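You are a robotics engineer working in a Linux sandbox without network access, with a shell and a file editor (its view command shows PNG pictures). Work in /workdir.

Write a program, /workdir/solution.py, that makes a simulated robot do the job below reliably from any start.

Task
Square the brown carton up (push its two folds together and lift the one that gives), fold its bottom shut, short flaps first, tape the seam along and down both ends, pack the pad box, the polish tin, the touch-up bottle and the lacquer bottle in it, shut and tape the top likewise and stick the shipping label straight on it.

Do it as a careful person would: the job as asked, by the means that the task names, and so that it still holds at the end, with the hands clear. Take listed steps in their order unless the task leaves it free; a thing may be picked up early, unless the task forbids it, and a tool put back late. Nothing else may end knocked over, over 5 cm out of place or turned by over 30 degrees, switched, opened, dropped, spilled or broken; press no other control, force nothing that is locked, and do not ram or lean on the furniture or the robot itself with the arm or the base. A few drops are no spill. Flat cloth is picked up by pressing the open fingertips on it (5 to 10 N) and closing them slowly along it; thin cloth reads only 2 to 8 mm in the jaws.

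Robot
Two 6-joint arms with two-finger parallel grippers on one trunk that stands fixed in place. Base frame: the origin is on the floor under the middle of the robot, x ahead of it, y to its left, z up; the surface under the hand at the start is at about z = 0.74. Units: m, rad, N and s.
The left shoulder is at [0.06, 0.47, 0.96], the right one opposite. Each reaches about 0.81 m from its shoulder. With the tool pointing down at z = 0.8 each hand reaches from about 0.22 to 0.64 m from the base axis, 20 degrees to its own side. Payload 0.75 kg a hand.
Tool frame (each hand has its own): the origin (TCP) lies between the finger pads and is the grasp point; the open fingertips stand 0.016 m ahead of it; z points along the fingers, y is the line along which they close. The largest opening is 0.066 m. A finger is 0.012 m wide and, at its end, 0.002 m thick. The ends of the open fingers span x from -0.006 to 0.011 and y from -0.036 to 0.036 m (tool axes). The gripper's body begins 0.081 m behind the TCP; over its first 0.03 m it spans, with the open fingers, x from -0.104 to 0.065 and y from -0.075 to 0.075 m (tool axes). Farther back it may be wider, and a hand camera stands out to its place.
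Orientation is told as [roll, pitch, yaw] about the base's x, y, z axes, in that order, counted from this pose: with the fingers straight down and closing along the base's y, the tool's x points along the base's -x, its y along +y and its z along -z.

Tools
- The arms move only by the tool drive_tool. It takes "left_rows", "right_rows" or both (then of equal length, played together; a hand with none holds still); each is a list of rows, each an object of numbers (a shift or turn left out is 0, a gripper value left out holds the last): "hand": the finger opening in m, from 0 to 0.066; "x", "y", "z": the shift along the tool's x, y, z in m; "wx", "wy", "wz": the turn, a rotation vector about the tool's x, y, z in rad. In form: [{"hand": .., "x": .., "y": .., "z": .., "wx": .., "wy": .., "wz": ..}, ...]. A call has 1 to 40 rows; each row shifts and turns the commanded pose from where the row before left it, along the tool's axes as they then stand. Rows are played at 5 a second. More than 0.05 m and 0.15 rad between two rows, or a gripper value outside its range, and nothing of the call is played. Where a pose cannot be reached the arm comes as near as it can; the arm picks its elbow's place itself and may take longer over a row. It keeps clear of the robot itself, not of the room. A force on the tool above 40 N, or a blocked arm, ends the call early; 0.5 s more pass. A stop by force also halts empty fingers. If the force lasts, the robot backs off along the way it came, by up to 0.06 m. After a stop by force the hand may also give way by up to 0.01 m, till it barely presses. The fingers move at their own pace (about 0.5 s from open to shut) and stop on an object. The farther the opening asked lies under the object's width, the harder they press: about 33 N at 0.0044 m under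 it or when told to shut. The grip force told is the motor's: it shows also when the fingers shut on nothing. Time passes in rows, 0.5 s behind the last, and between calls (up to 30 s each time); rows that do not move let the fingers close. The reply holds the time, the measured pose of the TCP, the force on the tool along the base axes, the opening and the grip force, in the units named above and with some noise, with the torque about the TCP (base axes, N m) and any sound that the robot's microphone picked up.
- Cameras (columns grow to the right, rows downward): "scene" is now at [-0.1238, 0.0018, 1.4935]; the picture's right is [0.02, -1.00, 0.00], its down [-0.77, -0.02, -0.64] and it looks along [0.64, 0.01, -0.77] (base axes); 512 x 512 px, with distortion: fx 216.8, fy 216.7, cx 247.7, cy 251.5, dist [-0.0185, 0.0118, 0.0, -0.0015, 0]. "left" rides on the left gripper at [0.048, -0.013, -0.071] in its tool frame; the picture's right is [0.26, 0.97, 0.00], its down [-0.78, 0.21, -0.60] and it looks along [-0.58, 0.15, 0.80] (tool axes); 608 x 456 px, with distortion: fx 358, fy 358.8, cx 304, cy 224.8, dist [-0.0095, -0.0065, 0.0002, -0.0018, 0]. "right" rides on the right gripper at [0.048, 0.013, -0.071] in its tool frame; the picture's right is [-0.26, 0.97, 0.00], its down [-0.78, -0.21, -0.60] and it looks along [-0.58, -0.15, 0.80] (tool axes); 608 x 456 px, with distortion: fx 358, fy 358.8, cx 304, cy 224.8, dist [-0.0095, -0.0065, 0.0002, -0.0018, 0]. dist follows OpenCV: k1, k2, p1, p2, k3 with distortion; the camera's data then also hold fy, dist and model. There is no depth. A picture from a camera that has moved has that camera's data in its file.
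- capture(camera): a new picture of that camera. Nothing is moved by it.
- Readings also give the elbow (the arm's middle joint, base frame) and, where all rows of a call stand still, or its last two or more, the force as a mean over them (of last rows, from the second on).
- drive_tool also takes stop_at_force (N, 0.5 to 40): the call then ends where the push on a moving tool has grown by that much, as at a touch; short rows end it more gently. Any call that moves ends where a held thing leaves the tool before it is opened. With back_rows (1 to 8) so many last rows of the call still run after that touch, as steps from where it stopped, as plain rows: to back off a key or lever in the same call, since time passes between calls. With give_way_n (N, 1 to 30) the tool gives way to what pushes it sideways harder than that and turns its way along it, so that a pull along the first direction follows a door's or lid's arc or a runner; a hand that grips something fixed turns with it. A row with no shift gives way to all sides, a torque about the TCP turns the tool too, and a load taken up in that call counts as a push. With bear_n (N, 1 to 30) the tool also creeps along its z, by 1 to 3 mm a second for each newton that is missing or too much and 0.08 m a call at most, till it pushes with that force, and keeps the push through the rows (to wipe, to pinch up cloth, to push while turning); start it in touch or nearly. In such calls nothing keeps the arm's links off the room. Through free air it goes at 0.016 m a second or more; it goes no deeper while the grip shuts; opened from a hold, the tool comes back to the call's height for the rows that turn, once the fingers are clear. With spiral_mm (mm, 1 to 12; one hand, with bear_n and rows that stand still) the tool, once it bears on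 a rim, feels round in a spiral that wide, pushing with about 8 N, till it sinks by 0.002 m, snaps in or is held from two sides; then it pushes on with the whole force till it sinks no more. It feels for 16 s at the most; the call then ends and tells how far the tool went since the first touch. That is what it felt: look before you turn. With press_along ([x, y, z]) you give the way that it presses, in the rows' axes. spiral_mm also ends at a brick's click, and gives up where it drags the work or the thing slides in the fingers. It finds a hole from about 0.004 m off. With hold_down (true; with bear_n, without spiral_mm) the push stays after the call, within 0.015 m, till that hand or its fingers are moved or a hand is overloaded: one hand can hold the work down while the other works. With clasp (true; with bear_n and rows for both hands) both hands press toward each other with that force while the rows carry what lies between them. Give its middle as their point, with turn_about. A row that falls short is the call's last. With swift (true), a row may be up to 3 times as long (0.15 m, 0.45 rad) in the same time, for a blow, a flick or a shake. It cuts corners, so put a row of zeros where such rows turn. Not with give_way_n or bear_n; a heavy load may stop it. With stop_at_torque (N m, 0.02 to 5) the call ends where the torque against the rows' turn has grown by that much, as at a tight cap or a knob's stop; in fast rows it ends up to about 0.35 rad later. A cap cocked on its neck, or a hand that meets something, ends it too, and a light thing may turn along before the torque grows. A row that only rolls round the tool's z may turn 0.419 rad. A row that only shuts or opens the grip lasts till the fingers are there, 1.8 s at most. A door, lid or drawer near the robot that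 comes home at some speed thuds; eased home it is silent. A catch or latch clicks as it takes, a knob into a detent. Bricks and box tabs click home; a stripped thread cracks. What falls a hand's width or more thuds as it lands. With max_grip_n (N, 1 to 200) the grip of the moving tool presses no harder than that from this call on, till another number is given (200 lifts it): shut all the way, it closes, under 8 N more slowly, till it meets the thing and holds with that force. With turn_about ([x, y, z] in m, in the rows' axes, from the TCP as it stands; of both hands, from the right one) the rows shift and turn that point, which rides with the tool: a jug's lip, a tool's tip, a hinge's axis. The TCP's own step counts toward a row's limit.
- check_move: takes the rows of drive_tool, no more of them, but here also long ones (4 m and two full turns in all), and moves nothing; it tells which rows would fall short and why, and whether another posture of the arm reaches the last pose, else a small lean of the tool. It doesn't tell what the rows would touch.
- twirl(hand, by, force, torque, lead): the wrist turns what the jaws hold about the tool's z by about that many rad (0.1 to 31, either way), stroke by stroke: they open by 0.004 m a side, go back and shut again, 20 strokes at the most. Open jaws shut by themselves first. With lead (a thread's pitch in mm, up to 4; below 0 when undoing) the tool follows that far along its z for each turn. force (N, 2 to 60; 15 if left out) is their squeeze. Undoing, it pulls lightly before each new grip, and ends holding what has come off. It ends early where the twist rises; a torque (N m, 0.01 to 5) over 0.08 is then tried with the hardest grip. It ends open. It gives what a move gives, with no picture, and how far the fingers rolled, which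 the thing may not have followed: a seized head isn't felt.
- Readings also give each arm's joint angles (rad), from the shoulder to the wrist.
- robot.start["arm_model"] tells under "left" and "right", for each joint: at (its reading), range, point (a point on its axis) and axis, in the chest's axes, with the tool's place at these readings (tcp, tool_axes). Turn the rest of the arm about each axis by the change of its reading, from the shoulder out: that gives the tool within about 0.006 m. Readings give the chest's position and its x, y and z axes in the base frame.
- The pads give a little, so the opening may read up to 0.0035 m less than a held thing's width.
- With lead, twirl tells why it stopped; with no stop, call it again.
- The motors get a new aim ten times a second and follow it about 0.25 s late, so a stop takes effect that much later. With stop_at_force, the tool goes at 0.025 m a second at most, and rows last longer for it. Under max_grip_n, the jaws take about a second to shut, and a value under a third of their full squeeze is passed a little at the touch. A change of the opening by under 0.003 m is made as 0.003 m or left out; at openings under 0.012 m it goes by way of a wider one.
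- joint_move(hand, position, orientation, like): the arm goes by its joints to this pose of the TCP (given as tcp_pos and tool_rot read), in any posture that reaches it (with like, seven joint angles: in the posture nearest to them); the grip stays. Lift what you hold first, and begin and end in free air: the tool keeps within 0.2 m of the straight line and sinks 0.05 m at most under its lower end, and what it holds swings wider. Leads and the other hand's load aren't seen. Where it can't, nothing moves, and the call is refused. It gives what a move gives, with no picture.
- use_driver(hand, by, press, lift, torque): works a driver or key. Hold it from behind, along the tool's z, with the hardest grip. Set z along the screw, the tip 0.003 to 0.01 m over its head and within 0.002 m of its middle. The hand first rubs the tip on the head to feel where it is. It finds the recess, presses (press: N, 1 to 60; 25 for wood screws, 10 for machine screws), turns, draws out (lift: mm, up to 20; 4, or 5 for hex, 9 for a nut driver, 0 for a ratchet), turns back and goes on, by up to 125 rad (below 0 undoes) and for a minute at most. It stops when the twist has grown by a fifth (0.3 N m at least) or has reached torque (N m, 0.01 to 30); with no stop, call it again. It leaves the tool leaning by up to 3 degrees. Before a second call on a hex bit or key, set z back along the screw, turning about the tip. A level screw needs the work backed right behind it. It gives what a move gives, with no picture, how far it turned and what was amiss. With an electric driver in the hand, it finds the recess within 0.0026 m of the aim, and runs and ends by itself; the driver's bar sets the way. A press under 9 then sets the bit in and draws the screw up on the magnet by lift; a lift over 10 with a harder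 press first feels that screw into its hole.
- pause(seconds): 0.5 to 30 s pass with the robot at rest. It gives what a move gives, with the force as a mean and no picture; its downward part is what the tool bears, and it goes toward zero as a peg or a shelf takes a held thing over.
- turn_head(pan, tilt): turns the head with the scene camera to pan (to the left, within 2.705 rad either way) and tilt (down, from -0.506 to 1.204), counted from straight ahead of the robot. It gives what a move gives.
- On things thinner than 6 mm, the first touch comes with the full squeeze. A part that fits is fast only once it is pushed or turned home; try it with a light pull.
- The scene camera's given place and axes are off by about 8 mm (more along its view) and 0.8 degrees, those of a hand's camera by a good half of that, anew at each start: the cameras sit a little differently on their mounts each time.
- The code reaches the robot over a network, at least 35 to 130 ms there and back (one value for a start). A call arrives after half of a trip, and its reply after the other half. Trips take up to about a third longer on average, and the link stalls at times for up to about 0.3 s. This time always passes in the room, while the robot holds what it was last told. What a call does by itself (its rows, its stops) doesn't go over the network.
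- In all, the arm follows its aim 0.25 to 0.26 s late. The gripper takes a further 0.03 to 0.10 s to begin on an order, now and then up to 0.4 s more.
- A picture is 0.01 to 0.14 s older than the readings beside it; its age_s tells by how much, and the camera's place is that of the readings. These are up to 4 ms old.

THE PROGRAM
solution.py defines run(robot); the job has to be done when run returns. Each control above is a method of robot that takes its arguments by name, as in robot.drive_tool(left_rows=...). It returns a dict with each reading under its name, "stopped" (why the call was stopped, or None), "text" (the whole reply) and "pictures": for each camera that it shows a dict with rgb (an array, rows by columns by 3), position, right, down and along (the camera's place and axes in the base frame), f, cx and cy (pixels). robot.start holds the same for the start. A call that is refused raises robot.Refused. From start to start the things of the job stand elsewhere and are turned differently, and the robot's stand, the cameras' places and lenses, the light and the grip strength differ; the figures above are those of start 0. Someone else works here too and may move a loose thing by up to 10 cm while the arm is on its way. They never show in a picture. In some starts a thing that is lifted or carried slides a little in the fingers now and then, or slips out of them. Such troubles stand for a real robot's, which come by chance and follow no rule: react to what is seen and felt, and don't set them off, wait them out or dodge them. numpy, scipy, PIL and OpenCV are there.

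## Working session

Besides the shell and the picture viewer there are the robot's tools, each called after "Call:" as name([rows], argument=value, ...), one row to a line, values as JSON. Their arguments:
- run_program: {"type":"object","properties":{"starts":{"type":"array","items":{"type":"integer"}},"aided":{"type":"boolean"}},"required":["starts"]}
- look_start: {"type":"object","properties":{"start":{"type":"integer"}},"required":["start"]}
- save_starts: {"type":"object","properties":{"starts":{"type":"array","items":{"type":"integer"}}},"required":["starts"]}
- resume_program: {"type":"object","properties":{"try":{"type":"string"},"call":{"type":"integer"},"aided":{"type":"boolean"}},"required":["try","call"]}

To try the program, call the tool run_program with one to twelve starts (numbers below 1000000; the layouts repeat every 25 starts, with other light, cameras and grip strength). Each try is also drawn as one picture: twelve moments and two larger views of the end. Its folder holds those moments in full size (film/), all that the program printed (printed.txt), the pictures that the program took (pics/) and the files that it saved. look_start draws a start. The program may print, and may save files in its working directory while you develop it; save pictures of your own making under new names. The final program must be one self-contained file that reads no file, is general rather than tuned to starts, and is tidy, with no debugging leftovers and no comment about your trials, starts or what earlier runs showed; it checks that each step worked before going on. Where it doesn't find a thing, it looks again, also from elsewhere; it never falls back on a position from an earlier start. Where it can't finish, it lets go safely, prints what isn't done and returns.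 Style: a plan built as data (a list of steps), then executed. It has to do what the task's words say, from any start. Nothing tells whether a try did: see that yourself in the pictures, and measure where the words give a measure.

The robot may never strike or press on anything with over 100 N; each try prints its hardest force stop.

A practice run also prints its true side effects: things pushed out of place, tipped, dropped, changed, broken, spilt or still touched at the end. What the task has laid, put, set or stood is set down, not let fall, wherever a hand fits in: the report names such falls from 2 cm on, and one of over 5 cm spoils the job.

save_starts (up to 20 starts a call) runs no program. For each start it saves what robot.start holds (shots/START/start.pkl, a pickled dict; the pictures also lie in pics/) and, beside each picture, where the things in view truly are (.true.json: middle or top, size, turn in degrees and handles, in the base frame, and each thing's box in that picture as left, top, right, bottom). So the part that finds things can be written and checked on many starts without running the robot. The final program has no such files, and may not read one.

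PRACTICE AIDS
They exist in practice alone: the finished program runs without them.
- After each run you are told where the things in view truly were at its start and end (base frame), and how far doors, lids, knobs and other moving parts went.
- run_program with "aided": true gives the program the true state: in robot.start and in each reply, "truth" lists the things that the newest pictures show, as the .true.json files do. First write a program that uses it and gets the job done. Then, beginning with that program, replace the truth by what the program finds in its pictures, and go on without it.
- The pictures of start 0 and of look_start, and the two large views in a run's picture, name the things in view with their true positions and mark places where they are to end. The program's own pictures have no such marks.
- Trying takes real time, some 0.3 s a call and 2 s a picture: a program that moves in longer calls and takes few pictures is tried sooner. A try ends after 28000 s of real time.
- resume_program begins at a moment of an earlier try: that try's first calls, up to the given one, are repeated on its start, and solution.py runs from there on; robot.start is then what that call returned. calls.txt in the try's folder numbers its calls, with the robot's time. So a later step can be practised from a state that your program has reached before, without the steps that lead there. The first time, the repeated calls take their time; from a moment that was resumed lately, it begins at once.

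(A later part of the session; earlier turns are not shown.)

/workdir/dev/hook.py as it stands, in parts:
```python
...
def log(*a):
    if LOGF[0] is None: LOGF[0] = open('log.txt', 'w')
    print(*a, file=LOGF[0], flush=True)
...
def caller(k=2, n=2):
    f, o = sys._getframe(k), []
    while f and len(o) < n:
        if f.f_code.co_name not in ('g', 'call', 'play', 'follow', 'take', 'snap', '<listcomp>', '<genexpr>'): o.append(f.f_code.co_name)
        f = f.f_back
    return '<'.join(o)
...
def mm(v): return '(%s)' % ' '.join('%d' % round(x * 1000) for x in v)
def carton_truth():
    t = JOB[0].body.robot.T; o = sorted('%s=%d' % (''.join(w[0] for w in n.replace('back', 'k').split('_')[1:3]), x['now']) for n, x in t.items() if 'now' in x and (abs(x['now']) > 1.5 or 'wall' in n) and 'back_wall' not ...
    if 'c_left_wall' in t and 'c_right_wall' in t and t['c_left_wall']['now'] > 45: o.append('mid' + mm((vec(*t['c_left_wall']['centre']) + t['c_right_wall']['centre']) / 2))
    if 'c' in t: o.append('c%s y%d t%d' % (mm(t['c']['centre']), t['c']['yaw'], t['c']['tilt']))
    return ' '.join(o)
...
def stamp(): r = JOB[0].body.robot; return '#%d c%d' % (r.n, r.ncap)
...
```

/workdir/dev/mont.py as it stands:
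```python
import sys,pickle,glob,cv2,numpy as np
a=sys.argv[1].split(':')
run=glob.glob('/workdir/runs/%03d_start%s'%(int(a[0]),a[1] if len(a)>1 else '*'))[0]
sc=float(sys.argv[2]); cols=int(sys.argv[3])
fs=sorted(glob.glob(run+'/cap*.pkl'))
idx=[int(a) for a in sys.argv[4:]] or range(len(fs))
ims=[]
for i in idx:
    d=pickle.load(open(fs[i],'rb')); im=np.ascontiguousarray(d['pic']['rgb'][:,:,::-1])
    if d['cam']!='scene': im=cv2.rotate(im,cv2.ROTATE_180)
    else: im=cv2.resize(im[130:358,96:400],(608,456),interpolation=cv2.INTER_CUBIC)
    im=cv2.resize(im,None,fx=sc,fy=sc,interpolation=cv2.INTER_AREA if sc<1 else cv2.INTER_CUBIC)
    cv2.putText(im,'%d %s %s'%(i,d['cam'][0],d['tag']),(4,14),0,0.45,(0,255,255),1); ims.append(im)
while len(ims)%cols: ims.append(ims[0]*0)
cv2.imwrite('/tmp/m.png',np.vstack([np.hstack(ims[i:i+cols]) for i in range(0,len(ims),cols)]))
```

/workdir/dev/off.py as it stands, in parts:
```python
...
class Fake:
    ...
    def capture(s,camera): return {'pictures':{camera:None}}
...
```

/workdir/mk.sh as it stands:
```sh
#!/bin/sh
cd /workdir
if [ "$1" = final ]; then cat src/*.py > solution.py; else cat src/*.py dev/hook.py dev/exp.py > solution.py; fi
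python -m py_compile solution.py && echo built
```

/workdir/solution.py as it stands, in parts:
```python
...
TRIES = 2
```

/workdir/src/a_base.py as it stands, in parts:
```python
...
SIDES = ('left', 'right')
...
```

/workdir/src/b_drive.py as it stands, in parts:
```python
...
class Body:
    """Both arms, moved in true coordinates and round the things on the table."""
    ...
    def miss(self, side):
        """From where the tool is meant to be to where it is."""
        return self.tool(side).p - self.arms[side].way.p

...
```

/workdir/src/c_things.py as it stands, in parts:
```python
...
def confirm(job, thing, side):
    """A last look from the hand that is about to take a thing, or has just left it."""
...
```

Call:
run_program(starts=[0,3,7], aided=true)

```text
start 0: the program ran to its end; ended at 291 s after 157 calls; force stops 0; side effects: none; picture: runs/071_start0/film.png
truly, at the start (base frame, m): brown carton middle [0.296, 0.103, 0.742], turned -79.0 degrees; pad box middle [0.515, -0.037, 0.754], turned 75.0 degrees; brown carton inside top [0.252, 0.095, 0.813], turned -79.0 degrees; polish tin middle [0.538, -0.177, 0.753], turned 131.0 degrees; touch-up bottle middle [0.37, -0.224, 0.777], turned 67.0 degrees; lacquer bottle middle [0.519, 0.082, 0.777], turned 141.0 degrees; shipping label middle [0.554, 0.186, 0.815], turned -81.0 degrees; brown carton back wall middle [0.322, -0.035, 0.751], turned to 178.0 degrees (shut 90.0, open 0.0); brown carton back bottom flap middle [0.237, -0.051, 0.751], turned to 0.0 degrees (shut 90.0, open 0.0); brown carton back top flap middle [0.406, -0.018, 0.751], turned to 0.0 degrees (shut 90.0, open 0.0); brown carton left wall middle [0.29, 0.133, 0.748], turned to 2.0 degrees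 (shut 90.0, open 0.0); brown carton left bottom flap middle [0.209, 0.117, 0.748], turned to 0.0 degrees (shut 90.0, open 0.0); brown carton front top flap middle [0.38, 0.119, 0.742], turned to 0.0 degrees (shut 90.0, open 0.0); brown carton left top flap middle [0.371, 0.148, 0.748], turned to 0.0 degrees (shut 90.0, open 0.0); label feeder middle [0.592, 0.192, 0.777], turned -81.0 degrees
truly, at the end (base frame, m): pad box middle [0.502, -0.614, 0.754], turned 3.0 degrees; brown carton inside top [0.252, 0.095, 0.813], turned -79.0 degrees; lacquer bottle middle [0.519, 0.082, 0.777], turned 141.0 degrees; shipping label middle [0.554, 0.186, 0.815], turned -81.0 degrees; label feeder middle [0.592, 0.192, 0.777], turned -81.0 degrees; brown carton front top flap middle [0.38, 0.119, 0.742], turned to 0.0 degrees (shut 90.0, open 0.0); brown carton back top flap middle [0.406, -0.018, 0.751], turned to 0.0 degrees (shut 90.0, open 0.0); brown carton left top flap middle [0.371, 0.148, 0.748], turned to 0.0 degrees (shut 90.0, open 0.0); brown carton back wall middle [0.322, -0.035, 0.751], turned to 178.0 degrees (shut 90.0, open 0.0); brown carton left wall middle [0.29, 0.133, 0.748], turned to 2.0 degrees (shut 90.0, open 0.0); red tape gun middle [0.474, 0.363, 0.769], turned 9.0 degrees; brown carton left bottom flap middle [0.209, 0.117, 0.748], turned to 0.0 degrees (shut 90.0, open 0.0); brown carton back bottom flap middle [0.237, -0.051, 0.751], turned to 0.0 degrees (shut 90.0, open 0.0); carton leaflet middle [0.845, -0.054, 0.873], turned -96.0 degrees
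truly, parts that move: brown carton back wall turns from 90 (shut) to 0 (open) degrees: 178 at the start, 178 to 178 on the way, 178 at the end; brown carton back bottom flap turns from 90 (shut) to 0 (open) degrees: 0 at the start, 0 to 0 on the way, 0 at the end; brown carton back top flap turns from 90 (shut) to 0 (open) degrees: 0 at the start, 0 to 0 on the way, 0 at the end; brown carton left wall turns from 90 (shut) to 0 (open) degrees: 2 at the start, 2 to 2 on the way, 2 at the end; brown carton left bottom flap turns from 90 (shut) to 0 (open) degrees: 0 at the start, 0 to 0 on the way, 0 at the end; brown carton front top flap turns from 90 (shut) to 0 (open) degrees: 0 at the start, 0 to 0 on the way, 0 at the end; brown carton left top flap turns from 90 (shut) to 0 (open) degrees: 0 at the start, 0 to 0 on the way, 0 at the end; brown carton front bottom flap turns from 90 (shut) to 0 (open) degrees: 0 at the start, 0 to 0 on the way, 0 at the end
Trying to set the goods aside: the lacquer bottle is not where it was.
Trying to set the goods aside: the lacquer bottle is not where it was.
Not done: set the goods aside

start 3: the program ran to its end; ended at 635 s after 350 calls; force stops 0; side effects: none; picture: runs/071_start3/film.png
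truly, at the start (base frame, m): brown carton middle [0.418, 0.171, 0.742], turned -76.0 degrees; pad box middle [0.621, 0.196, 0.754], turned -136.0 degrees; brown carton inside top [0.374, 0.161, 0.813], turned -76.0 degrees; polish tin middle [0.641, -0.115, 0.753], turned -149.0 degrees; touch-up bottle middle [0.629, 0.121, 0.777], turned 172.0 degrees; lacquer bottle middle [0.724, 0.237, 0.777], turned 172.0 degrees; shipping label middle [0.603, 0.339, 0.815], turned -78.0 degrees; brown carton back bottom flap middle [0.367, 0.015, 0.751], turned to 0.0 degrees (shut 90.0, open 0.0); brown carton back wall middle [0.451, 0.035, 0.751], turned to 178.0 degrees (shut 90.0, open 0.0); brown carton front bottom flap middle [0.334, 0.151, 0.742], turned to 0.0 degrees (shut 90.0, open 0.0); brown carton back top flap middle [0.535, 0.056, 0.751], turned to 0.0 degrees (shut 90.0, open 0.0); brown carton left bottom flap middle [0.331, 0.181, 0.748], turned to 0.0 degrees (shut 90.0, open 0.0); brown carton left wall middle [0.411, 0.201, 0.748], turned to 2.0 degrees (shut 90.0, open 0.0); red tape gun middle [0.432, 0.528, 0.769], turned -3.0 degrees; brown carton left top flap middle [0.491, 0.22, 0.748], turned to 0.0 degrees (shut 90.0, open 0.0); brown carton front top flap middle [0.502, 0.192, 0.742], turned to 0.0 degrees (shut 90.0, open 0.0)
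truly, at the end (base frame, m): brown carton middle [0.297, 0.072, 0.861], turned -142.0 degrees; pad box middle [0.499, -0.61, 0.754], turned -37.0 degrees; brown carton inside top [0.341, 0.016, 0.906], turned -142.0 degrees; polish tin middle [0.498, -0.489, 0.753], turned -136.0 degrees; touch-up bottle middle [0.41, -0.55, 0.777], turned 84.0 degrees; lacquer bottle middle [0.41, -0.67, 0.777], turned 68.0 degrees; shipping label middle [0.603, 0.339, 0.815], turned -78.0 degrees; brown carton front bottom flap middle [0.29, 0.081, 0.946], turned to -18.5 degrees (shut 90.0, open 0.0); brown carton right bottom flap middle [0.261, -0.047, 0.944], turned to 0.1 degrees (shut 90.0, open 0.0); brown carton back bottom flap middle [0.396, -0.055, 0.943], turned to -29.6 degrees (shut 90.0, open 0.0); brown carton left bottom flap middle [0.421, 0.078, 0.944], turned to 0.0 degrees (shut 90.0, open 0.0); brown carton right wall middle [0.261, -0.047, 0.861], turned to 89.6 degrees (shut 90.0, open 0.0); brown carton back wall middle [0.385, -0.041, 0.861], turned to 90.4 degrees (shut 90.0, open 0.0); brown carton left wall middle [0.421, 0.078, 0.861], turned to 89.6 degrees (shut 90.0, open 0.0); brown carton right top flap middle [0.261, -0.047, 0.779], turned to -0.0 degrees (shut 90.0, open 0.0); brown carton front top flap middle [0.297, 0.072, 0.775], turned to 0.6 degrees (shut 90.0, open 0.0)
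truly, parts that move: brown carton back bottom flap turns from 90 (shut) to 0 (open) degrees: 0 at the start, -32.5 to 0 on the way, -29.6 at the end; brown carton back wall turns from 90 (shut) to 0 (open) degrees: 178 at the start, 45 to 178 on the way, 90.4 at the end; brown carton front bottom flap turns from 90 (shut) to 0 (open) degrees: 0 at the start, -20.5 to 0.4 on the way, -18.5 at the end; brown carton back top flap turns from 90 (shut) to 0 (open) degrees: 0 at the start, 0 to 1 on the way, 1 at the end; brown carton left bottom flap turns from 90 (shut) to 0 (open) degrees: 0 at the start, 0 to 0 on the way, 0 at the end; brown carton left wall turns from 90 (shut) to 0 (open) degrees: 2 at the start, 2 to 135 on the way, 89.6 at the end; brown carton left top flap turns from 90 (shut) to 0 (open) degrees: 0 at the start, 0 to 0.4 on the way, 0.3 at the end; brown carton front top flap turns from 90 (shut) to 0 (open) degrees: 0 at the start, -0.4 to 0.6 on the way, 0.6 at the end
Trying to spread the bottom's long flaps: the long flaps do not stay out of the way.
Trying to spread the bottom's long flaps: the long flaps do not stay out of the way.
Not done: spread the bottom's long flaps

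start 7: the program ran to its end; ended at 1527 s after 694 calls; force stops 0; side effects: none; picture: runs/071_start7/film.png
truly, at the start (base frame, m): pad box middle [0.614, -0.124, 0.754], turned 127.0 degrees; brown carton inside top [0.23, 0.119, 0.813], turned -59.0 degrees; polish tin middle [0.425, -0.23, 0.753], turned 91.0 degrees; touch-up bottle middle [0.42, -0.125, 0.777], turned 38.0 degrees; lacquer bottle middle [0.625, 0.095, 0.777], turned -42.0 degrees; shipping label middle [0.523, 0.243, 0.815], turned -67.0 degrees; brown carton left top flap middle [0.324, 0.21, 0.748], turned to 0.0 degrees (shut 90.0, open 0.0); brown carton front top flap middle [0.343, 0.186, 0.742], turned to 0.0 degrees (shut 90.0, open 0.0); brown carton back wall middle [0.34, 0.022, 0.751], turned to 178.0 degrees (shut 90.0, open 0.0); brown carton back bottom flap middle [0.266, -0.022, 0.751], turned to 0.0 degrees (shut 90.0, open 0.0); brown carton left wall middle [0.253, 0.168, 0.748], turned to 2.0 degrees (shut 90.0, open 0.0); brown carton back top flap middle [0.414, 0.066, 0.751], turned to 0.0 degrees (shut 90.0, open 0.0); label feeder middle [0.558, 0.258, 0.777], turned -67.0 degrees; brown carton left bottom flap middle [0.183, 0.126, 0.748], turned to 0.0 degrees (shut 90.0, open 0.0); red tape gun middle [0.408, 0.432, 0.769], turned 6.0 degrees; carton leaflet middle [0.775, 0.068, 0.873], turned -91.0 degrees
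truly, at the end (base frame, m): brown carton middle [0.444, -0.068, 0.792], turned -93.0 degrees; shipping label middle [0.392, -0.067, 0.845], turned 177.0 degrees; red tape gun middle [0.414, 0.445, 0.769], turned 4.0 degrees; brown carton right top flap middle [0.368, -0.134, 0.839], turned to 90.0 degrees (shut 90.0, open 0.0); brown carton right wall middle [0.367, -0.17, 0.792], turned to 87.7 degrees (shut 90.0, open 0.0); brown carton back top flap middle [0.336, -0.069, 0.843], turned to 90.3 degrees (shut 90.0, open 0.0); label feeder middle [0.558, 0.258, 0.777], turned -67.0 degrees; brown carton front top flap middle [0.408, -0.067, 0.843], turned to 90.3 degrees (shut 90.0, open 0.0); brown carton back wall middle [0.3, -0.067, 0.792], turned to 92.3 degrees (shut 90.0, open 0.0)
truly, parts that move: brown carton left top flap turns from 90 (shut) to 0 (open) degrees: 0 at the start, 0 to 148.6 on the way, 90 at the end; brown carton front top flap turns from 90 (shut) to 0 (open) degrees: 0 at the start, -79.4 to 90.3 on the way, 90.3 at the end; brown carton back wall turns from 90 (shut) to 0 (open) degrees: 178 at the start, 45 to 178 on the way, 92.3 at the end; brown carton back bottom flap turns from 90 (shut) to 0 (open) degrees: 0 at the start, -80.8 to 90.4 on the way, 90 at the end; brown carton left wall turns from 90 (shut) to 0 (open) degrees: 2 at the start, 2 to 135 on the way, 87.7 at the end; brown carton back top flap turns from 90 (shut) to 0 (open) degrees: 0 at the start, -80.3 to 90.3 on the way, 90.3 at the end; brown carton left bottom flap turns from 90 (shut) to 0 (open) degrees: 0 at the start, 0 to 148.3 on the way, 89.7 at the end; brown carton front bottom flap turns from 90 (shut) to 0 (open) degrees: 0 at the start, -82.2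 to 90.3 on the way, 90 at the end
Trying to tape the top: the tape does not take on the far end.
done
```

```bash
cd /workdir
grep -E "hunt|meas|MOVED|FAIL|carry|calib" runs/071_start0/log.txt | cut -c1-170; echo; sed -n '/## spread/,$p' runs/071_start3/log.txt | grep -v "fit " | cut -c1-190 | head -24
```

```text
## find the carton and calibrate on it #0 c0 t=0
   hunt #5 c1 carton (318 124) y10 (592 606) y0 | true None
   fit #56 c25 calibrate sup 0.96 seen 5078 [-0.027 -0.013  1.473 -0.014  0.01  -0.009  0.007  0.007  0.007]
   fit #56 c25 calibrate sup 0.87 seen 5132 [-0.027 -0.013  1.588 -0.013  0.01  -0.01   0.006  0.007  0.007]
   hunt #61 c28 tape gun (620 344) y10 | true (622 335 769) y9
   hunt #61 c28 label (551 192) y7 (715 -47) y-7 (791 5) y35 | true (554 186 814) y9
   hunt #61 c28 pad box (512 -36) y80 | true (515 -37 740) y75
   hunt #61 c28 polish tin (538 -171) y0 | true (538 -177 740) y131
   hunt #61 c28 touch-up bottle (373 -222) y0 | true (370 -224 740) y67
   hunt #61 c28 lacquer bottle (516 87) y0 (718 -141) y0 (422 102) y0 | true (519 82 740) y141
   meas #65 c30 inspect<find label sup 0.78 seen 183 (551 193 815) y10 err (-3 7 1) y1.3 tilt 0
   meas #69 c32 inspect<find tape gun sup 0.82 seen 450 (618 343 769) y9 err (-4 8 0) y0.7 tilt 0
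   meas #73 c34 inspect<find lacquer bottle sup 0.67 seen 132 (516 88 740) y0 err (-3 6 0) y0.0 tilt 0
   meas #78 c36 inspect<find pad box sup 0.93 seen 133 (514 -33 740) y75 err (-1 4 0) y1.0 tilt 0
   meas #82 c38 inspect<find polish tin sup 0.75 seen 103 (539 -174 740) y0 err (1 3 0) y0.0 tilt 0
   meas #86 c40 inspect<find touch-up bottle sup 0.71 seen 137 (369 -221 740) y0 err (-1 3 0) y0.0 tilt 0
   carry touch-up bottle right lean 9 (369 -221 740) -> (500 -490 740)
   meas #88 c41 confirm<pick_good touch-up bottle sup 0.68 seen 104 (371 -221 740) y0 err (1 3 0) y0.0 tilt 0
   meas #103 c42 confirm<carry touch-up bottle sup 0.71 seen 96 (500 -492 740) y-47 err (1 3 0) y0.0 tilt 0
   carry polish tin right lean 9 (539 -174 740) -> (410 -550 740)
   meas #105 c43 confirm<pick_good polish tin sup 0.76 seen 80 (538 -174 740) y0 err (0 3 0) y0.0 tilt 0
   meas #121 c44 confirm<carry polish tin sup 0.73 seen 85 (414 -551 740) y-42 err (1 3 0) y0.0 tilt 0
   carry pad box right lean 19 (514 -33 740) -> (500 -610 740)
   meas #123 c45 confirm<pick_good pad box sup 1.00 seen 89 (515 -34 740) y75 err (0 3 0) y0.3 tilt 0
   meas #139 c46 confirm<carry pad box sup 1.00 seen 87 (501 -611 740) y3 err (-1 3 0) y0.3 tilt 0
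   carry lacquer bottle right lean 39 (516 88 740) -> (410 -670 740)
   meas #141 c47 confirm<pick_good lacquer bottle sup 0.57 seen 21 None guess off (-3 6 0) tilt 0
   FAIL #141 c47 the lacquer bottle is not where it was @ set_goods_aside>carry>carry>pick_good>confirm
   hunt #148 c50 lacquer bottle (516 87) y0 (716 -141) y0 (447 -21) y0 | true (519 82 740) y141
   meas #152 c52 inspect<find lacquer bottle sup 0.67 seen 131 (517 88 740) y0 err (-2 6 0) y0.0 tilt 0
   carry lacquer bottle right lean 39 (517 88 740) -> (410 -670 740)
   meas #155 c53 confirm<pick_good lacquer bottle sup 0.10 seen 29 None guess off (-2 6 0) tilt 0
   FAIL #155 c53 the lacquer bottle is not where it was @ set_goods_aside>carry>carry>pick_good>confirm

## spread the bottom's long flaps #268 c81 t=515
   LOOK #272 c84 (363 -42 912) y90.4 [88  0  0  1  1] | true lw=87 mid(362 -40 861) c(290 -38 861) y-89 t90
   #277 c87 slide_box 0.345,0.015,0.911,41,0.03,0.05 lw=88 mid(342 13 861) c(295 68 861) y-138 t90 | miss (0 -1 -1) (0 0 2) op (57 57)
   LOOK #281 c90 (344 11 912) y41.0 [89  1  1  0  1] | true lw=88 mid(342 13 861) c(295 68 861) y-138 t90
   #287 c93 bend_flaps 1.45,0.055,0.02,0 lw=88 mid(342 13 861) c(295 68 861) y-138 t90 | miss (0 -3 2) (0 1 5) op (66 66)
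   #290 c93 bend_flaps -72,0.05,0,6 fb=-20 kb=-32 lw=86 mid(291 73 865) c(241 125 861) y-133 t87 | miss (-3 5 -7) (7 -10 -13) op (66 66)
   #291 c93 bend_flaps wait fb=-20 kb=-32 lw=86 mid(291 74 865) c(241 125 861) y-132 t87 | miss (-3 6 -8) (7 -11 -14) op (66 66)
   #292 c93 bend_flaps -30,0.085,0.04,0 fb=-18 kb=-32 lw=86 mid(296 69 861) c(247 123 861) y-134 t90 | miss (0 3 -2) (0 -2 -2) op (66 66)
   LOOK #300 c99 (297 67 912) y45.1 [ 86   1 -16   1 -32] | true fb=-18 kb=-32 lw=86 mid(296 69 861) c(247 123 861) y-134 t90
   FAIL #300 c99 the long flaps do not stay out of the way @ flare_long_flaps
   LET GO #300 c99 t=562
   LOOK #306 c102 (297 67 912) y44.9 [ 87   1 -17   0 -32] | true fb=-18 kb=-32 lw=86 mid(296 69 861) c(247 123 861) y-134 t90
   #311 c105 slide_box 0.345,0.015,0.911,41,0.03,0.05 fb=-18 kb=-31 lw=90 mid(336 24 861) c(295 83 861) y-146 t90 | miss (0 -2 -1) (-1 -1 0) op (57 57)
   LOOK #315 c108 (338 23 912) y33.9 [ 90   1 -18   1 -31] | true fb=-18 kb=-31 lw=90 mid(336 24 861) c(295 83 861) y-146 t90
   #320 c111 slide_box 0.345,0.015,0.911,41,0.03,0.05 fb=-18 kb=-30 lw=91 mid(338 21 861) c(293 77 861) y-142 t90 | miss (2 -2 -2) (-2 0 0) op (57 57)
   LOOK #324 c114 (340 19 912) y36.9 [ 91   2 -17  -1 -30] | true fb=-18 kb=-30 lw=91 mid(338 21 861) c(293 77 861) y-142 t90
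   #329 c117 slide_box 0.345,0.015,0.911,41,0.03,0.05 fb=-18 kb=-29 lw=91 mid(340 21 861) c(293 77 861) y-142 t90 | miss (1 -1 -2) (-1 0 0) op (57 57)
   LOOK #333 c120 (341 20 912) y37.1 [ 92   1 -16   0 -29] | true fb=-18 kb=-29 lw=91 mid(340 21 861) c(293 77 861) y-142 t90
   #339 c123 bend_flaps 0,0.055,0.02,0 fb=-18 kb=-29 lw=91 mid(340 21 861) c(293 77 861) y-142 t90 | miss (3 -1 -2) (0 0 9) op (66 66)
   #342 c123 bend_flaps -72,0.05,0,6 fb=-18 kb=-32 lw=90 mid(314 50 876) c(271 105 857) y-142 t75 | miss (-3 2 -7) (6 -9 2) op (66 66)
   #343 c123 bend_flaps wait fb=-18 kb=-32 lw=90 mid(314 51 877) c(271 106 857) y-142 t74 | miss (-3 3 -7) (5 -9 1) op (66 66)
   #344 c123 bend_flaps -30,0.085,0.04,0 fb=-18 kb=-29 lw=89 mid(341 16 861) c(297 72 861) y-142 t90 | miss (-1 0 0) (-2 -1 2) op (66 66)
   LOOK #348 c126 (343 14 912) y37.2 [ 90   1 -18   0 -29] | true fb=-18 kb=-29 lw=89 mid(341 16 861) c(297 72 861) y-142 t90
   FAIL #348 c126 the long flaps do not stay out of the way @ flare_long_flaps
```

```bash
cd /workdir && grep -E "##|FAIL|MOVED|LET|> #|measure_|meas .*(pack|stick|gun)" runs/071_start7/log.txt | sed -n '/draw the/,$p' | cut -c1-150; grep -h "fit .*approach" runs/071_start*/log.txt | awk '{printf "%s/%s ",$6,$8}'; echo;  grep -h "fit .*look_at" runs/071_start7/log.txt | awk '{printf "%s ",$6}'
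```

```text
## draw the carton to the middle #171 c50 t=331
## square the carton up #185 c59 t=354
   MOVED #177-188 c [0.269, 0.142, 0.742] -59.0 -> [0.367, -0.041, 0.742] -90.0 tilt 0 watch<look_at_carton<look_at_carton
## stand it up #212 c68 t=421
## spread the bottom's long flaps #227 c77 t=452
## fold the bottom's short flaps #254 c92 t=494
## fold the bottom's long flaps #272 c101 t=558
## tape the bottom #291 c110 t=595
   meas #300 c115 inspect<find tape gun sup 0.83 seen 457 (562 392 769) y5 err (8 -4 0) y-0.8 tilt 0
   meas #302 c116 confirm<take_gun tape gun sup 0.89 seen 180 (561 395 769) y5 err (7 -2 0) y-0.7 tilt 0
   fit #314 c118 measure_grasp sup 0.68 seen 151 [ 0.004 -0.017 -0.015  0.     0.002 -0.002]
   fit #318 c121 measure_grasp sup 0.64 seen 180 [ 0.003 -0.005 -0.007 -0.    -0.     0.   ]
   > #324 heard: rip, rip | sweep<run_gun
   > #326 heard: rip, rip, rip, rip, rip, rip | sweep<run_gun
   > #327 heard: rip, rip, rip, rip | sweep<run_gun
   > #329 heard: rip | sweep<run_gun
   > #330 heard: rip, snap | sweep<run_gun
## turn it over #341 c124 t=720
## spread the top's long flaps #365 c139 t=773
## pack the pad box #393 c154 t=822
   meas #418 c161 pack<action pad box sup 0.88 seen 57 (372 29 747) y44 err (2 -2 0) y-0.5 tilt 0
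## pack the polish tin #418 c161 t=880
   meas #444 c168 pack<action polish tin sup 1.00 seen 41 (318 -26 747) y44 err (2 -2 0) y0.0 tilt 0
## pack the touch-up bottle #444 c168 t=931
   meas #471 c175 pack<action touch-up bottle sup 0.55 seen 33 (311 30 745) y149 err (5 -1 1) y0.0 tilt 0
## pack the lacquer bottle #471 c175 t=988
   meas #498 c182 pack<action lacquer bottle sup 0.73 seen 33 (372 -34 745) y-15 err (2 -1 1) y0.0 tilt 0
## fold the top's short flaps #498 c182 t=1044
## fold the top's long flaps #516 c191 t=1110
   MOVED #526-527 pad_box [0.37, 0.031, 0.761] -135.0 -> [0.368, 0.037, 0.761] -134.0 tilt 0 sweep<bend_flaps<fold_long_flaps
   MOVED #526-527 touch-up_bottle [0.306, 0.032, 0.781] 131.0 -> [0.304, 0.036, 0.781] 132.0 tilt 0 sweep<bend_flaps<fold_long_flaps
   MOVED #526-527 lacquer_bottle [0.37, -0.032, 0.781] -161.0 -> [0.37, -0.027, 0.781] -160.0 tilt 0 sweep<bend_flaps<fold_long_flaps
## tape the top #534 c200 t=1144
   meas #543 c205 inspect<find tape gun sup 0.85 seen 440 (564 396 769) y4 err (8 -2 0) y-0.3 tilt 0
   meas #545 c206 confirm<take_gun tape gun sup 0.85 seen 194 (564 398 769) y4 err (7 0 0) y-0.2 tilt 0
   fit #557 c208 measure_grasp sup 0.65 seen 151 [ 0.003 -0.015 -0.015  0.     0.002 -0.002]
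   fit #561 c211 measure_grasp sup 0.68 seen 150 [ 0.005 -0.02  -0.001  0.    -0.001  0.   ]
   > #567 heard: rip, rip, rip | sweep<run_gun
   > #569 heard: snap | sweep<run_gun
   > #570 heard: rip, rip, rip | sweep<run_gun
   FAIL #572 c211 the tape does not take on the far end @ tape_seam>lay_tape>run_gun
   LET GO #572 c211 t=1236
   > #577 heard: snap | travel<put_gun_back
   meas #592 c216 inspect<find tape gun sup 0.84 seen 449 (560 399 769) y4 err (7 -4 0) y-0.8 tilt 0
   meas #594 c217 confirm<take_gun tape gun sup 0.87 seen 194 (559 401 769) y4 err (7 -2 0) y-0.8 tilt 0
   fit #606 c219 measure_grasp sup 0.68 seen 152 [ 0.004 -0.037 -0.015 -0.001  0.002 -0.001]
   fit #610 c222 measure_grasp sup 0.66 seen 160 [ 0.002  0.002 -0.003 -0.    -0.    -0.003]
   > #616 heard: rip, rip, rip | sweep<run_gun
   > #618 heard: rip, rip, rip, rip, rip, rip | sweep<run_gun
   > #619 heard: rip, rip, rip | sweep<run_gun
   > #621 heard: rip, rip | sweep<run_gun
   > #622 heard: snap | sweep<run_gun
## stick the label on #633 c225 t=1397
   MOVED #665-666 shipping_label [0.523, 0.243, 0.815] -67.0 -> [0.524, 0.244, 0.821] -67.0 tilt 0 grip<peel_label<stick_label
   fit #674 c245 measure_label sup 0.96 seen 100 [-0.001  0.001 -0.425 26.978]
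   meas #693 c251 stick_label<action label sup 0.81 seen 150 (392 -69 845) y-92 err (0 -2 1) y0.2 tilt 0
## take the hands away #693 c251 t=1524
## end #694 c251 t=1527
0.96/375 0.90/468 0.84/295 0.87/365 0.77/359 0.82/463 0.88/472 0.86/478 0.84/401 0.97/260 0.92/378 0.76/238 0.80/357 0.88/283 0.89/438 0.90/422 0.80/40 0.86/401 0.94/393 0.62/478 0.74/282 0.94/339 0.77/342 0.79/28 0.83/29 0.62/526 0.58/518 0.86/156 
0.97 0.97 0.93 0.94 0.96 0.84 0.85 0.81 0.82 0.84 0.81 0.84 0.92 0.83 0.88 0.90 0.91 0.92 0.88 0.78 0.85 0.88 0.86 0.88 0.87 0.85 0.89 0.91 0.91 0.89 0.87 0.86 0.83 0.86 0.85 0.88 
```

```bash
cd /workdir && sed -n '/## spread the bot/,/## fold/p' runs/071_start7/log.txt | grep bend_fl | cut -c1-190; sed -n '/## tape the top/,/FAIL/p' runs/071_start7/log.txt | grep -E "run_gun|lay_tape" | sed -E 's/(fb|kb|lb|rb|lt|rt)=[0-9]+ //g' | cut -c1-170; python dev/mont.py 71:0 0.6 3 46 52 45
```

```text
   #245 c89 bend_flaps 2.41,0.055,0.02,0 lw=90 mid(338 15 861) c(289 67 861) y-138 t90 | miss (-1 0 4) (-1 3 1) op (66 66)
   #248 c89 bend_flaps -72,0.05,0,6 fb=-81 ft=2 kb=-79 lw=89 mid(336 16 861) c(287 70 861) y-137 t90 | miss (-3 2 -6) (6 -7 -3) op (66 66)
   #249 c89 bend_flaps wait fb=-82 ft=2 kb=-80 lw=89 mid(336 16 861) c(287 70 861) y-137 t90 | miss (-3 3 -7) (6 -6 -4) op (66 66)
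   #250 c89 bend_flaps -30,0.085,0.04,0 fb=-45 kb=-44 lw=89 mid(336 16 861) c(288 70 861) y-137 t90 | miss (-2 1 -6) (2 -2 -2) op (66 66)
   #562 c211 lay_tape -0.13,-0.045,92,0,0 ft=52 kt=52 lw=87 mid(339 8 792) c(393 -39 792) y-134 t90 | miss (-4 0 -6) (-7 0 0) op (22 66)
   #566 c211 lay_tape 0.065,0,0,20 ft=90 kt=90 lw=87 mid(339 8 792) c(393 -39 792) y-134 t90 | miss (0 -2 7) (-6 4 -1) op (22 66)
   > #567 heard: rip, rip, rip | sweep<run_gun
   #567 c211 run_gun -0.08,0.012,92,1,-8 ft=90 kt=90 lw=87 mid(340 8 792) c(393 -39 792) y-134 t90 | miss (4 2 -3) (-6 4 -1) op (22 66)
   #568 c211 lay_tape -0.03,-0.16,0.05,0 ft=90 kt=90 lw=87 mid(340 8 792) c(394 -39 792) y-134 t90 | miss (4 3 -3) (2 2 1) op (22 66)
   > #569 heard: snap | sweep<run_gun
   > #570 heard: rip, rip, rip | sweep<run_gun
   #570 c211 run_gun 0.088,0.012,38,1,-8 ft=90 kt=90 lw=87 mid(340 8 792) c(393 -39 792) y-134 t90 | miss (9 12 -4) (1 2 3) op (22 66)
   #571 c211 lay_tape -0.05,0,0,15 ft=90 kt=90 lw=87 mid(340 8 792) c(393 -39 792) y-134 t90 | miss (9 12 -4) (4 2 -1) op (22 66)
   #572 c211 run_gun 0.115,-0.045,35,-5,-2 ft=90 kt=90 lw=87 mid(340 8 792) c(393 -39 792) y-134 t90 | miss (0 -4 5) (4 2 -1) op (22 66)
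   FAIL #572 c211 the tape does not take on the far end @ tape_seam>lay_tape>run_gun
```

View /tmp/m.png

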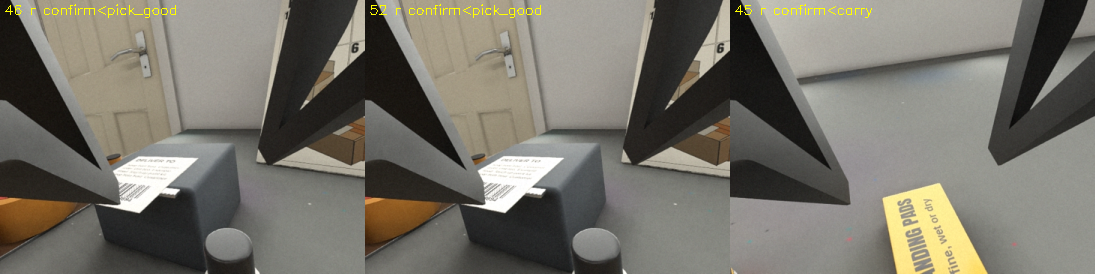

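```bash
cd /workdir && cat >> dev/hook.py <<'E'
def stepwise(n_rows, cams=()):
    """split sweeps of the named callers into short pieces, with logs"""
    play = Body.play
    def g(self, tracks, **k):
        L = max(map(len, tracks.values()))
        if not any(w in caller(2, 3) for w in SPLIT): return play(self, tracks, **k)
        for i in range(0, L, n_rows):
            play(self, {s: t[i:i + n_rows] for s, t in tracks.items()}, **k)
            for c in cams: self.robot.capture(camera=c)
            log('     .', stamp(), i, EXTRA[0]())
    Body.play = g
SPLIT = []; EXTRA = [lambda: carton_truth() + ' | ' + ' '.join(mm(JOB[0].body.miss(s)) for s in SIDES)]
E
cat > dev/exp.py <<'E'
RESUME = (71, 3, 268); TRIES = 1; UNTIL = "spread the bottom's long flaps"
SPLIT = ['bend_flaps']; stepwise(4, ['scene', 'right'])
E
./mk.sh
```

```text
built
```

Call:
resume_program(try="071_start3", call=268, aided=true)

```text
start 3: the program ran to its end; ended at 568 s after 68 calls; force stops 0; side effects: none; picture: runs/072_start3/film.png
truly, at the start (base frame, m): brown carton middle [0.418, 0.171, 0.742], turned -76.0 degrees; pad box middle [0.621, 0.196, 0.754], turned -136.0 degrees; brown carton inside top [0.374, 0.161, 0.813], turned -76.0 degrees; polish tin middle [0.641, -0.115, 0.753], turned -149.0 degrees; touch-up bottle middle [0.629, 0.121, 0.777], turned 172.0 degrees; lacquer bottle middle [0.724, 0.237, 0.777], turned 172.0 degrees; shipping label middle [0.603, 0.339, 0.815], turned -78.0 degrees; brown carton back bottom flap middle [0.367, 0.015, 0.751], turned to 0.0 degrees (shut 90.0, open 0.0); brown carton back wall middle [0.451, 0.035, 0.751], turned to 178.0 degrees (shut 90.0, open 0.0); brown carton front bottom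 flap middle [0.334, 0.151, 0.742], turned to 0.0 degrees (shut 90.0, open 0.0); brown carton back top flap middle [0.535, 0.056, 0.751], turned to 0.0 degrees (shut 90.0, open 0.0); brown carton left bottom flap middle [0.331, 0.181, 0.748], turned to 0.0 degrees (shut 90.0, open 0.0); brown carton left wall middle [0.411, 0.201, 0.748], turned to 2.0 degrees (shut 90.0, open 0.0); red tape gun middle [0.432, 0.528, 0.769], turned -3.0 degrees; brown carton left top flap middle [0.491, 0.22, 0.748], turned to 0.0 degrees (shut 90.0, open 0.0); brown carton front top flap middle [0.502, 0.192, 0.742], turned to 0.0 degrees (shut 90.0, open 0.0)
truly, at the end (base frame, m): brown carton middle [0.294, 0.072, 0.861], turned -138.0 degrees; pad box middle [0.499, -0.61, 0.754], turned -37.0 degrees; brown carton inside top [0.342, 0.018, 0.906], turned -138.0 degrees; polish tin middle [0.498, -0.489, 0.753], turned -136.0 degrees; touch-up bottle middle [0.41, -0.55, 0.777], turned 84.0 degrees; lacquer bottle middle [0.41, -0.67, 0.777], turned 68.0 degrees; shipping label middle [0.603, 0.339, 0.815], turned -78.0 degrees; brown carton front bottom flap middle [0.278, 0.09, 0.938], turned to -44.2 degrees (shut 90.0, open 0.0); brown carton right bottom flap middle [0.263, -0.052, 0.944], turned to 0.1 degrees (shut 90.0, open 0.0); brown carton back bottom flap middle [0.402, -0.061, 0.936], turned to -48.5 degrees (shut 90.0, open 0.0); brown carton left bottom flap middle [0.415, 0.083, 0.944], turned to 0.0 degrees (shut 90.0, open 0.0); brown carton right wall middle [0.263, -0.052, 0.861], turned to 86.9 degrees (shut 90.0, open 0.0); brown carton back wall middle [0.384, -0.041, 0.861], turned to 93.1 degrees (shut 90.0, open 0.0); brown carton left wall middle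 [0.415, 0.083, 0.861], turned to 86.9 degrees (shut 90.0, open 0.0); brown carton right top flap middle [0.263, -0.052, 0.779], turned to -0.0 degrees (shut 90.0, open 0.0); brown carton front top flap middle [0.295, 0.071, 0.775], turned to 1.5 degrees (shut 90.0, open 0.0)
truly, parts that move: brown carton back bottom flap turns from 90 (shut) to 0 (open) degrees: 0 at the start, -87 to 0 on the way, -48.5 at the end; brown carton back wall turns from 90 (shut) to 0 (open) degrees: 178 at the start, 45 to 178 on the way, 93.1 at the end; brown carton front bottom flap turns from 90 (shut) to 0 (open) degrees: 0 at the start, -80 to 0.4 on the way, -44.2 at the end; brown carton back top flap turns from 90 (shut) to 0 (open) degrees: 0 at the start, -0.4 to 0.6 on the way, -0.2 at the end; brown carton left bottom flap turns from 90 (shut) to 0 (open) degrees: 0 at the start, 0 to 0 on the way, 0 at the end; brown carton left wall turns from 90 (shut) to 0 (open) degrees: 2 at the start, 2 to 135 on the way, 86.9 at the end; brown carton left top flap turns from 90 (shut) to 0 (open) degrees: 0 at the start, 0 to 0.4 on the way, 0.3 at the end; brown carton front top flap turns from 90 (shut) to 0 (open) degrees: 0 at the start, -0.3 to 2.3 on the way, 1.5 at the end
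done
```

```bash
cd /workdir && sed -n '/bend_flaps/,$p' runs/072_start3/log.txt | grep -E "^     \.|bend_" | cut -c1-150 | head -24
```

```text
   #292 c16 bend_flaps 1.49,0.055,0.02,0 lw=88 mid(342 13 861) c(295 68 861) y-139 t90 | miss (0 -2 2) (1 1 5) op (66 66)
     . #295 c18 0 kb=-1 lw=88 mid(342 13 861) c(295 68 861) y-139 t90 | (-1 -1 2) (0 1 3)
     . #298 c20 0 fb=-2 kb=-3 lw=88 mid(342 13 861) c(295 68 861) y-139 t90 | (0 0 1) (-1 1 0)
     . #301 c22 0 fb=-12 kb=-11 lw=87 mid(341 14 861) c(295 69 861) y-138 t90 | (1 0 0) (-11 6 -4)
     . #304 c24 4 fb=-22 kb=-21 lw=87 mid(341 14 861) c(295 70 861) y-138 t90 | (1 2 -2) (-9 6 -6)
     . #307 c26 8 fb=-35 kb=-34 lw=87 mid(341 14 861) c(295 70 861) y-138 t90 | (0 4 -5) (-6 2 -6)
     . #310 c28 12 fb=-46 kb=-52 lw=87 mid(340 15 861) c(295 71 861) y-138 t90 | (1 4 -2) (-2 0 -5)
     . #313 c30 16 fb=-61 ft=1 kb=-72 lw=87 mid(340 16 861) c(295 71 861) y-138 t90 | (0 5 -1) (6 -8 -7)
     . #316 c32 20 fb=-79 ft=2 kb=-86 lw=87 mid(340 16 861) c(294 71 861) y-138 t90 | (0 4 -5) (4 -7 -9)
   #316 c32 bend_flaps -72,0.05,0,6 fb=-79 ft=2 kb=-86 lw=87 mid(340 16 861) c(294 71 861) y-138 t90 | miss (0 4 -5) (4 -7 -9) op (66 66)
   #317 c32 bend_flaps wait fb=-80 ft=2 kb=-87 lw=87 mid(339 16 861) c(294 72 861) y-138 t90 | miss (0 5 -6) (3 -7 -10) op (66 66)
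     . #320 c34 0 fb=-54 ft=2 kb=-68 lw=86 mid(339 16 861) c(294 72 861) y-138 t90 | (0 3 -3) (2 -4 -9)
     . #323 c36 4 fb=-44 kb=-48 lw=86 mid(339 16 861) c(294 72 861) y-138 t90 | (0 4 -6) (1 -3 -12)
     . #326 c38 8 fb=-44 kb=-48 lw=86 mid(339 16 861) c(294 72 861) y-138 t90 | (0 2 -6) (1 -3 -10)
     . #329 c40 12 fb=-44 kb=-48 lw=86 mid(339 16 861) c(294 72 861) y-138 t90 | (0 3 -5) (1 -3 -10)
     . #332 c42 16 fb=-44 kb=-48 lw=86 mid(339 16 861) c(294 72 861) y-138 t90 | (0 3 -5) (2 -3 -6)
   #332 c42 bend_flaps -30,0.085,0.04,0 fb=-44 kb=-48 lw=86 mid(339 16 861) c(294 72 861) y-138 t90 | miss (0 3 -5) (2 -3 -6) op (66 66)
```

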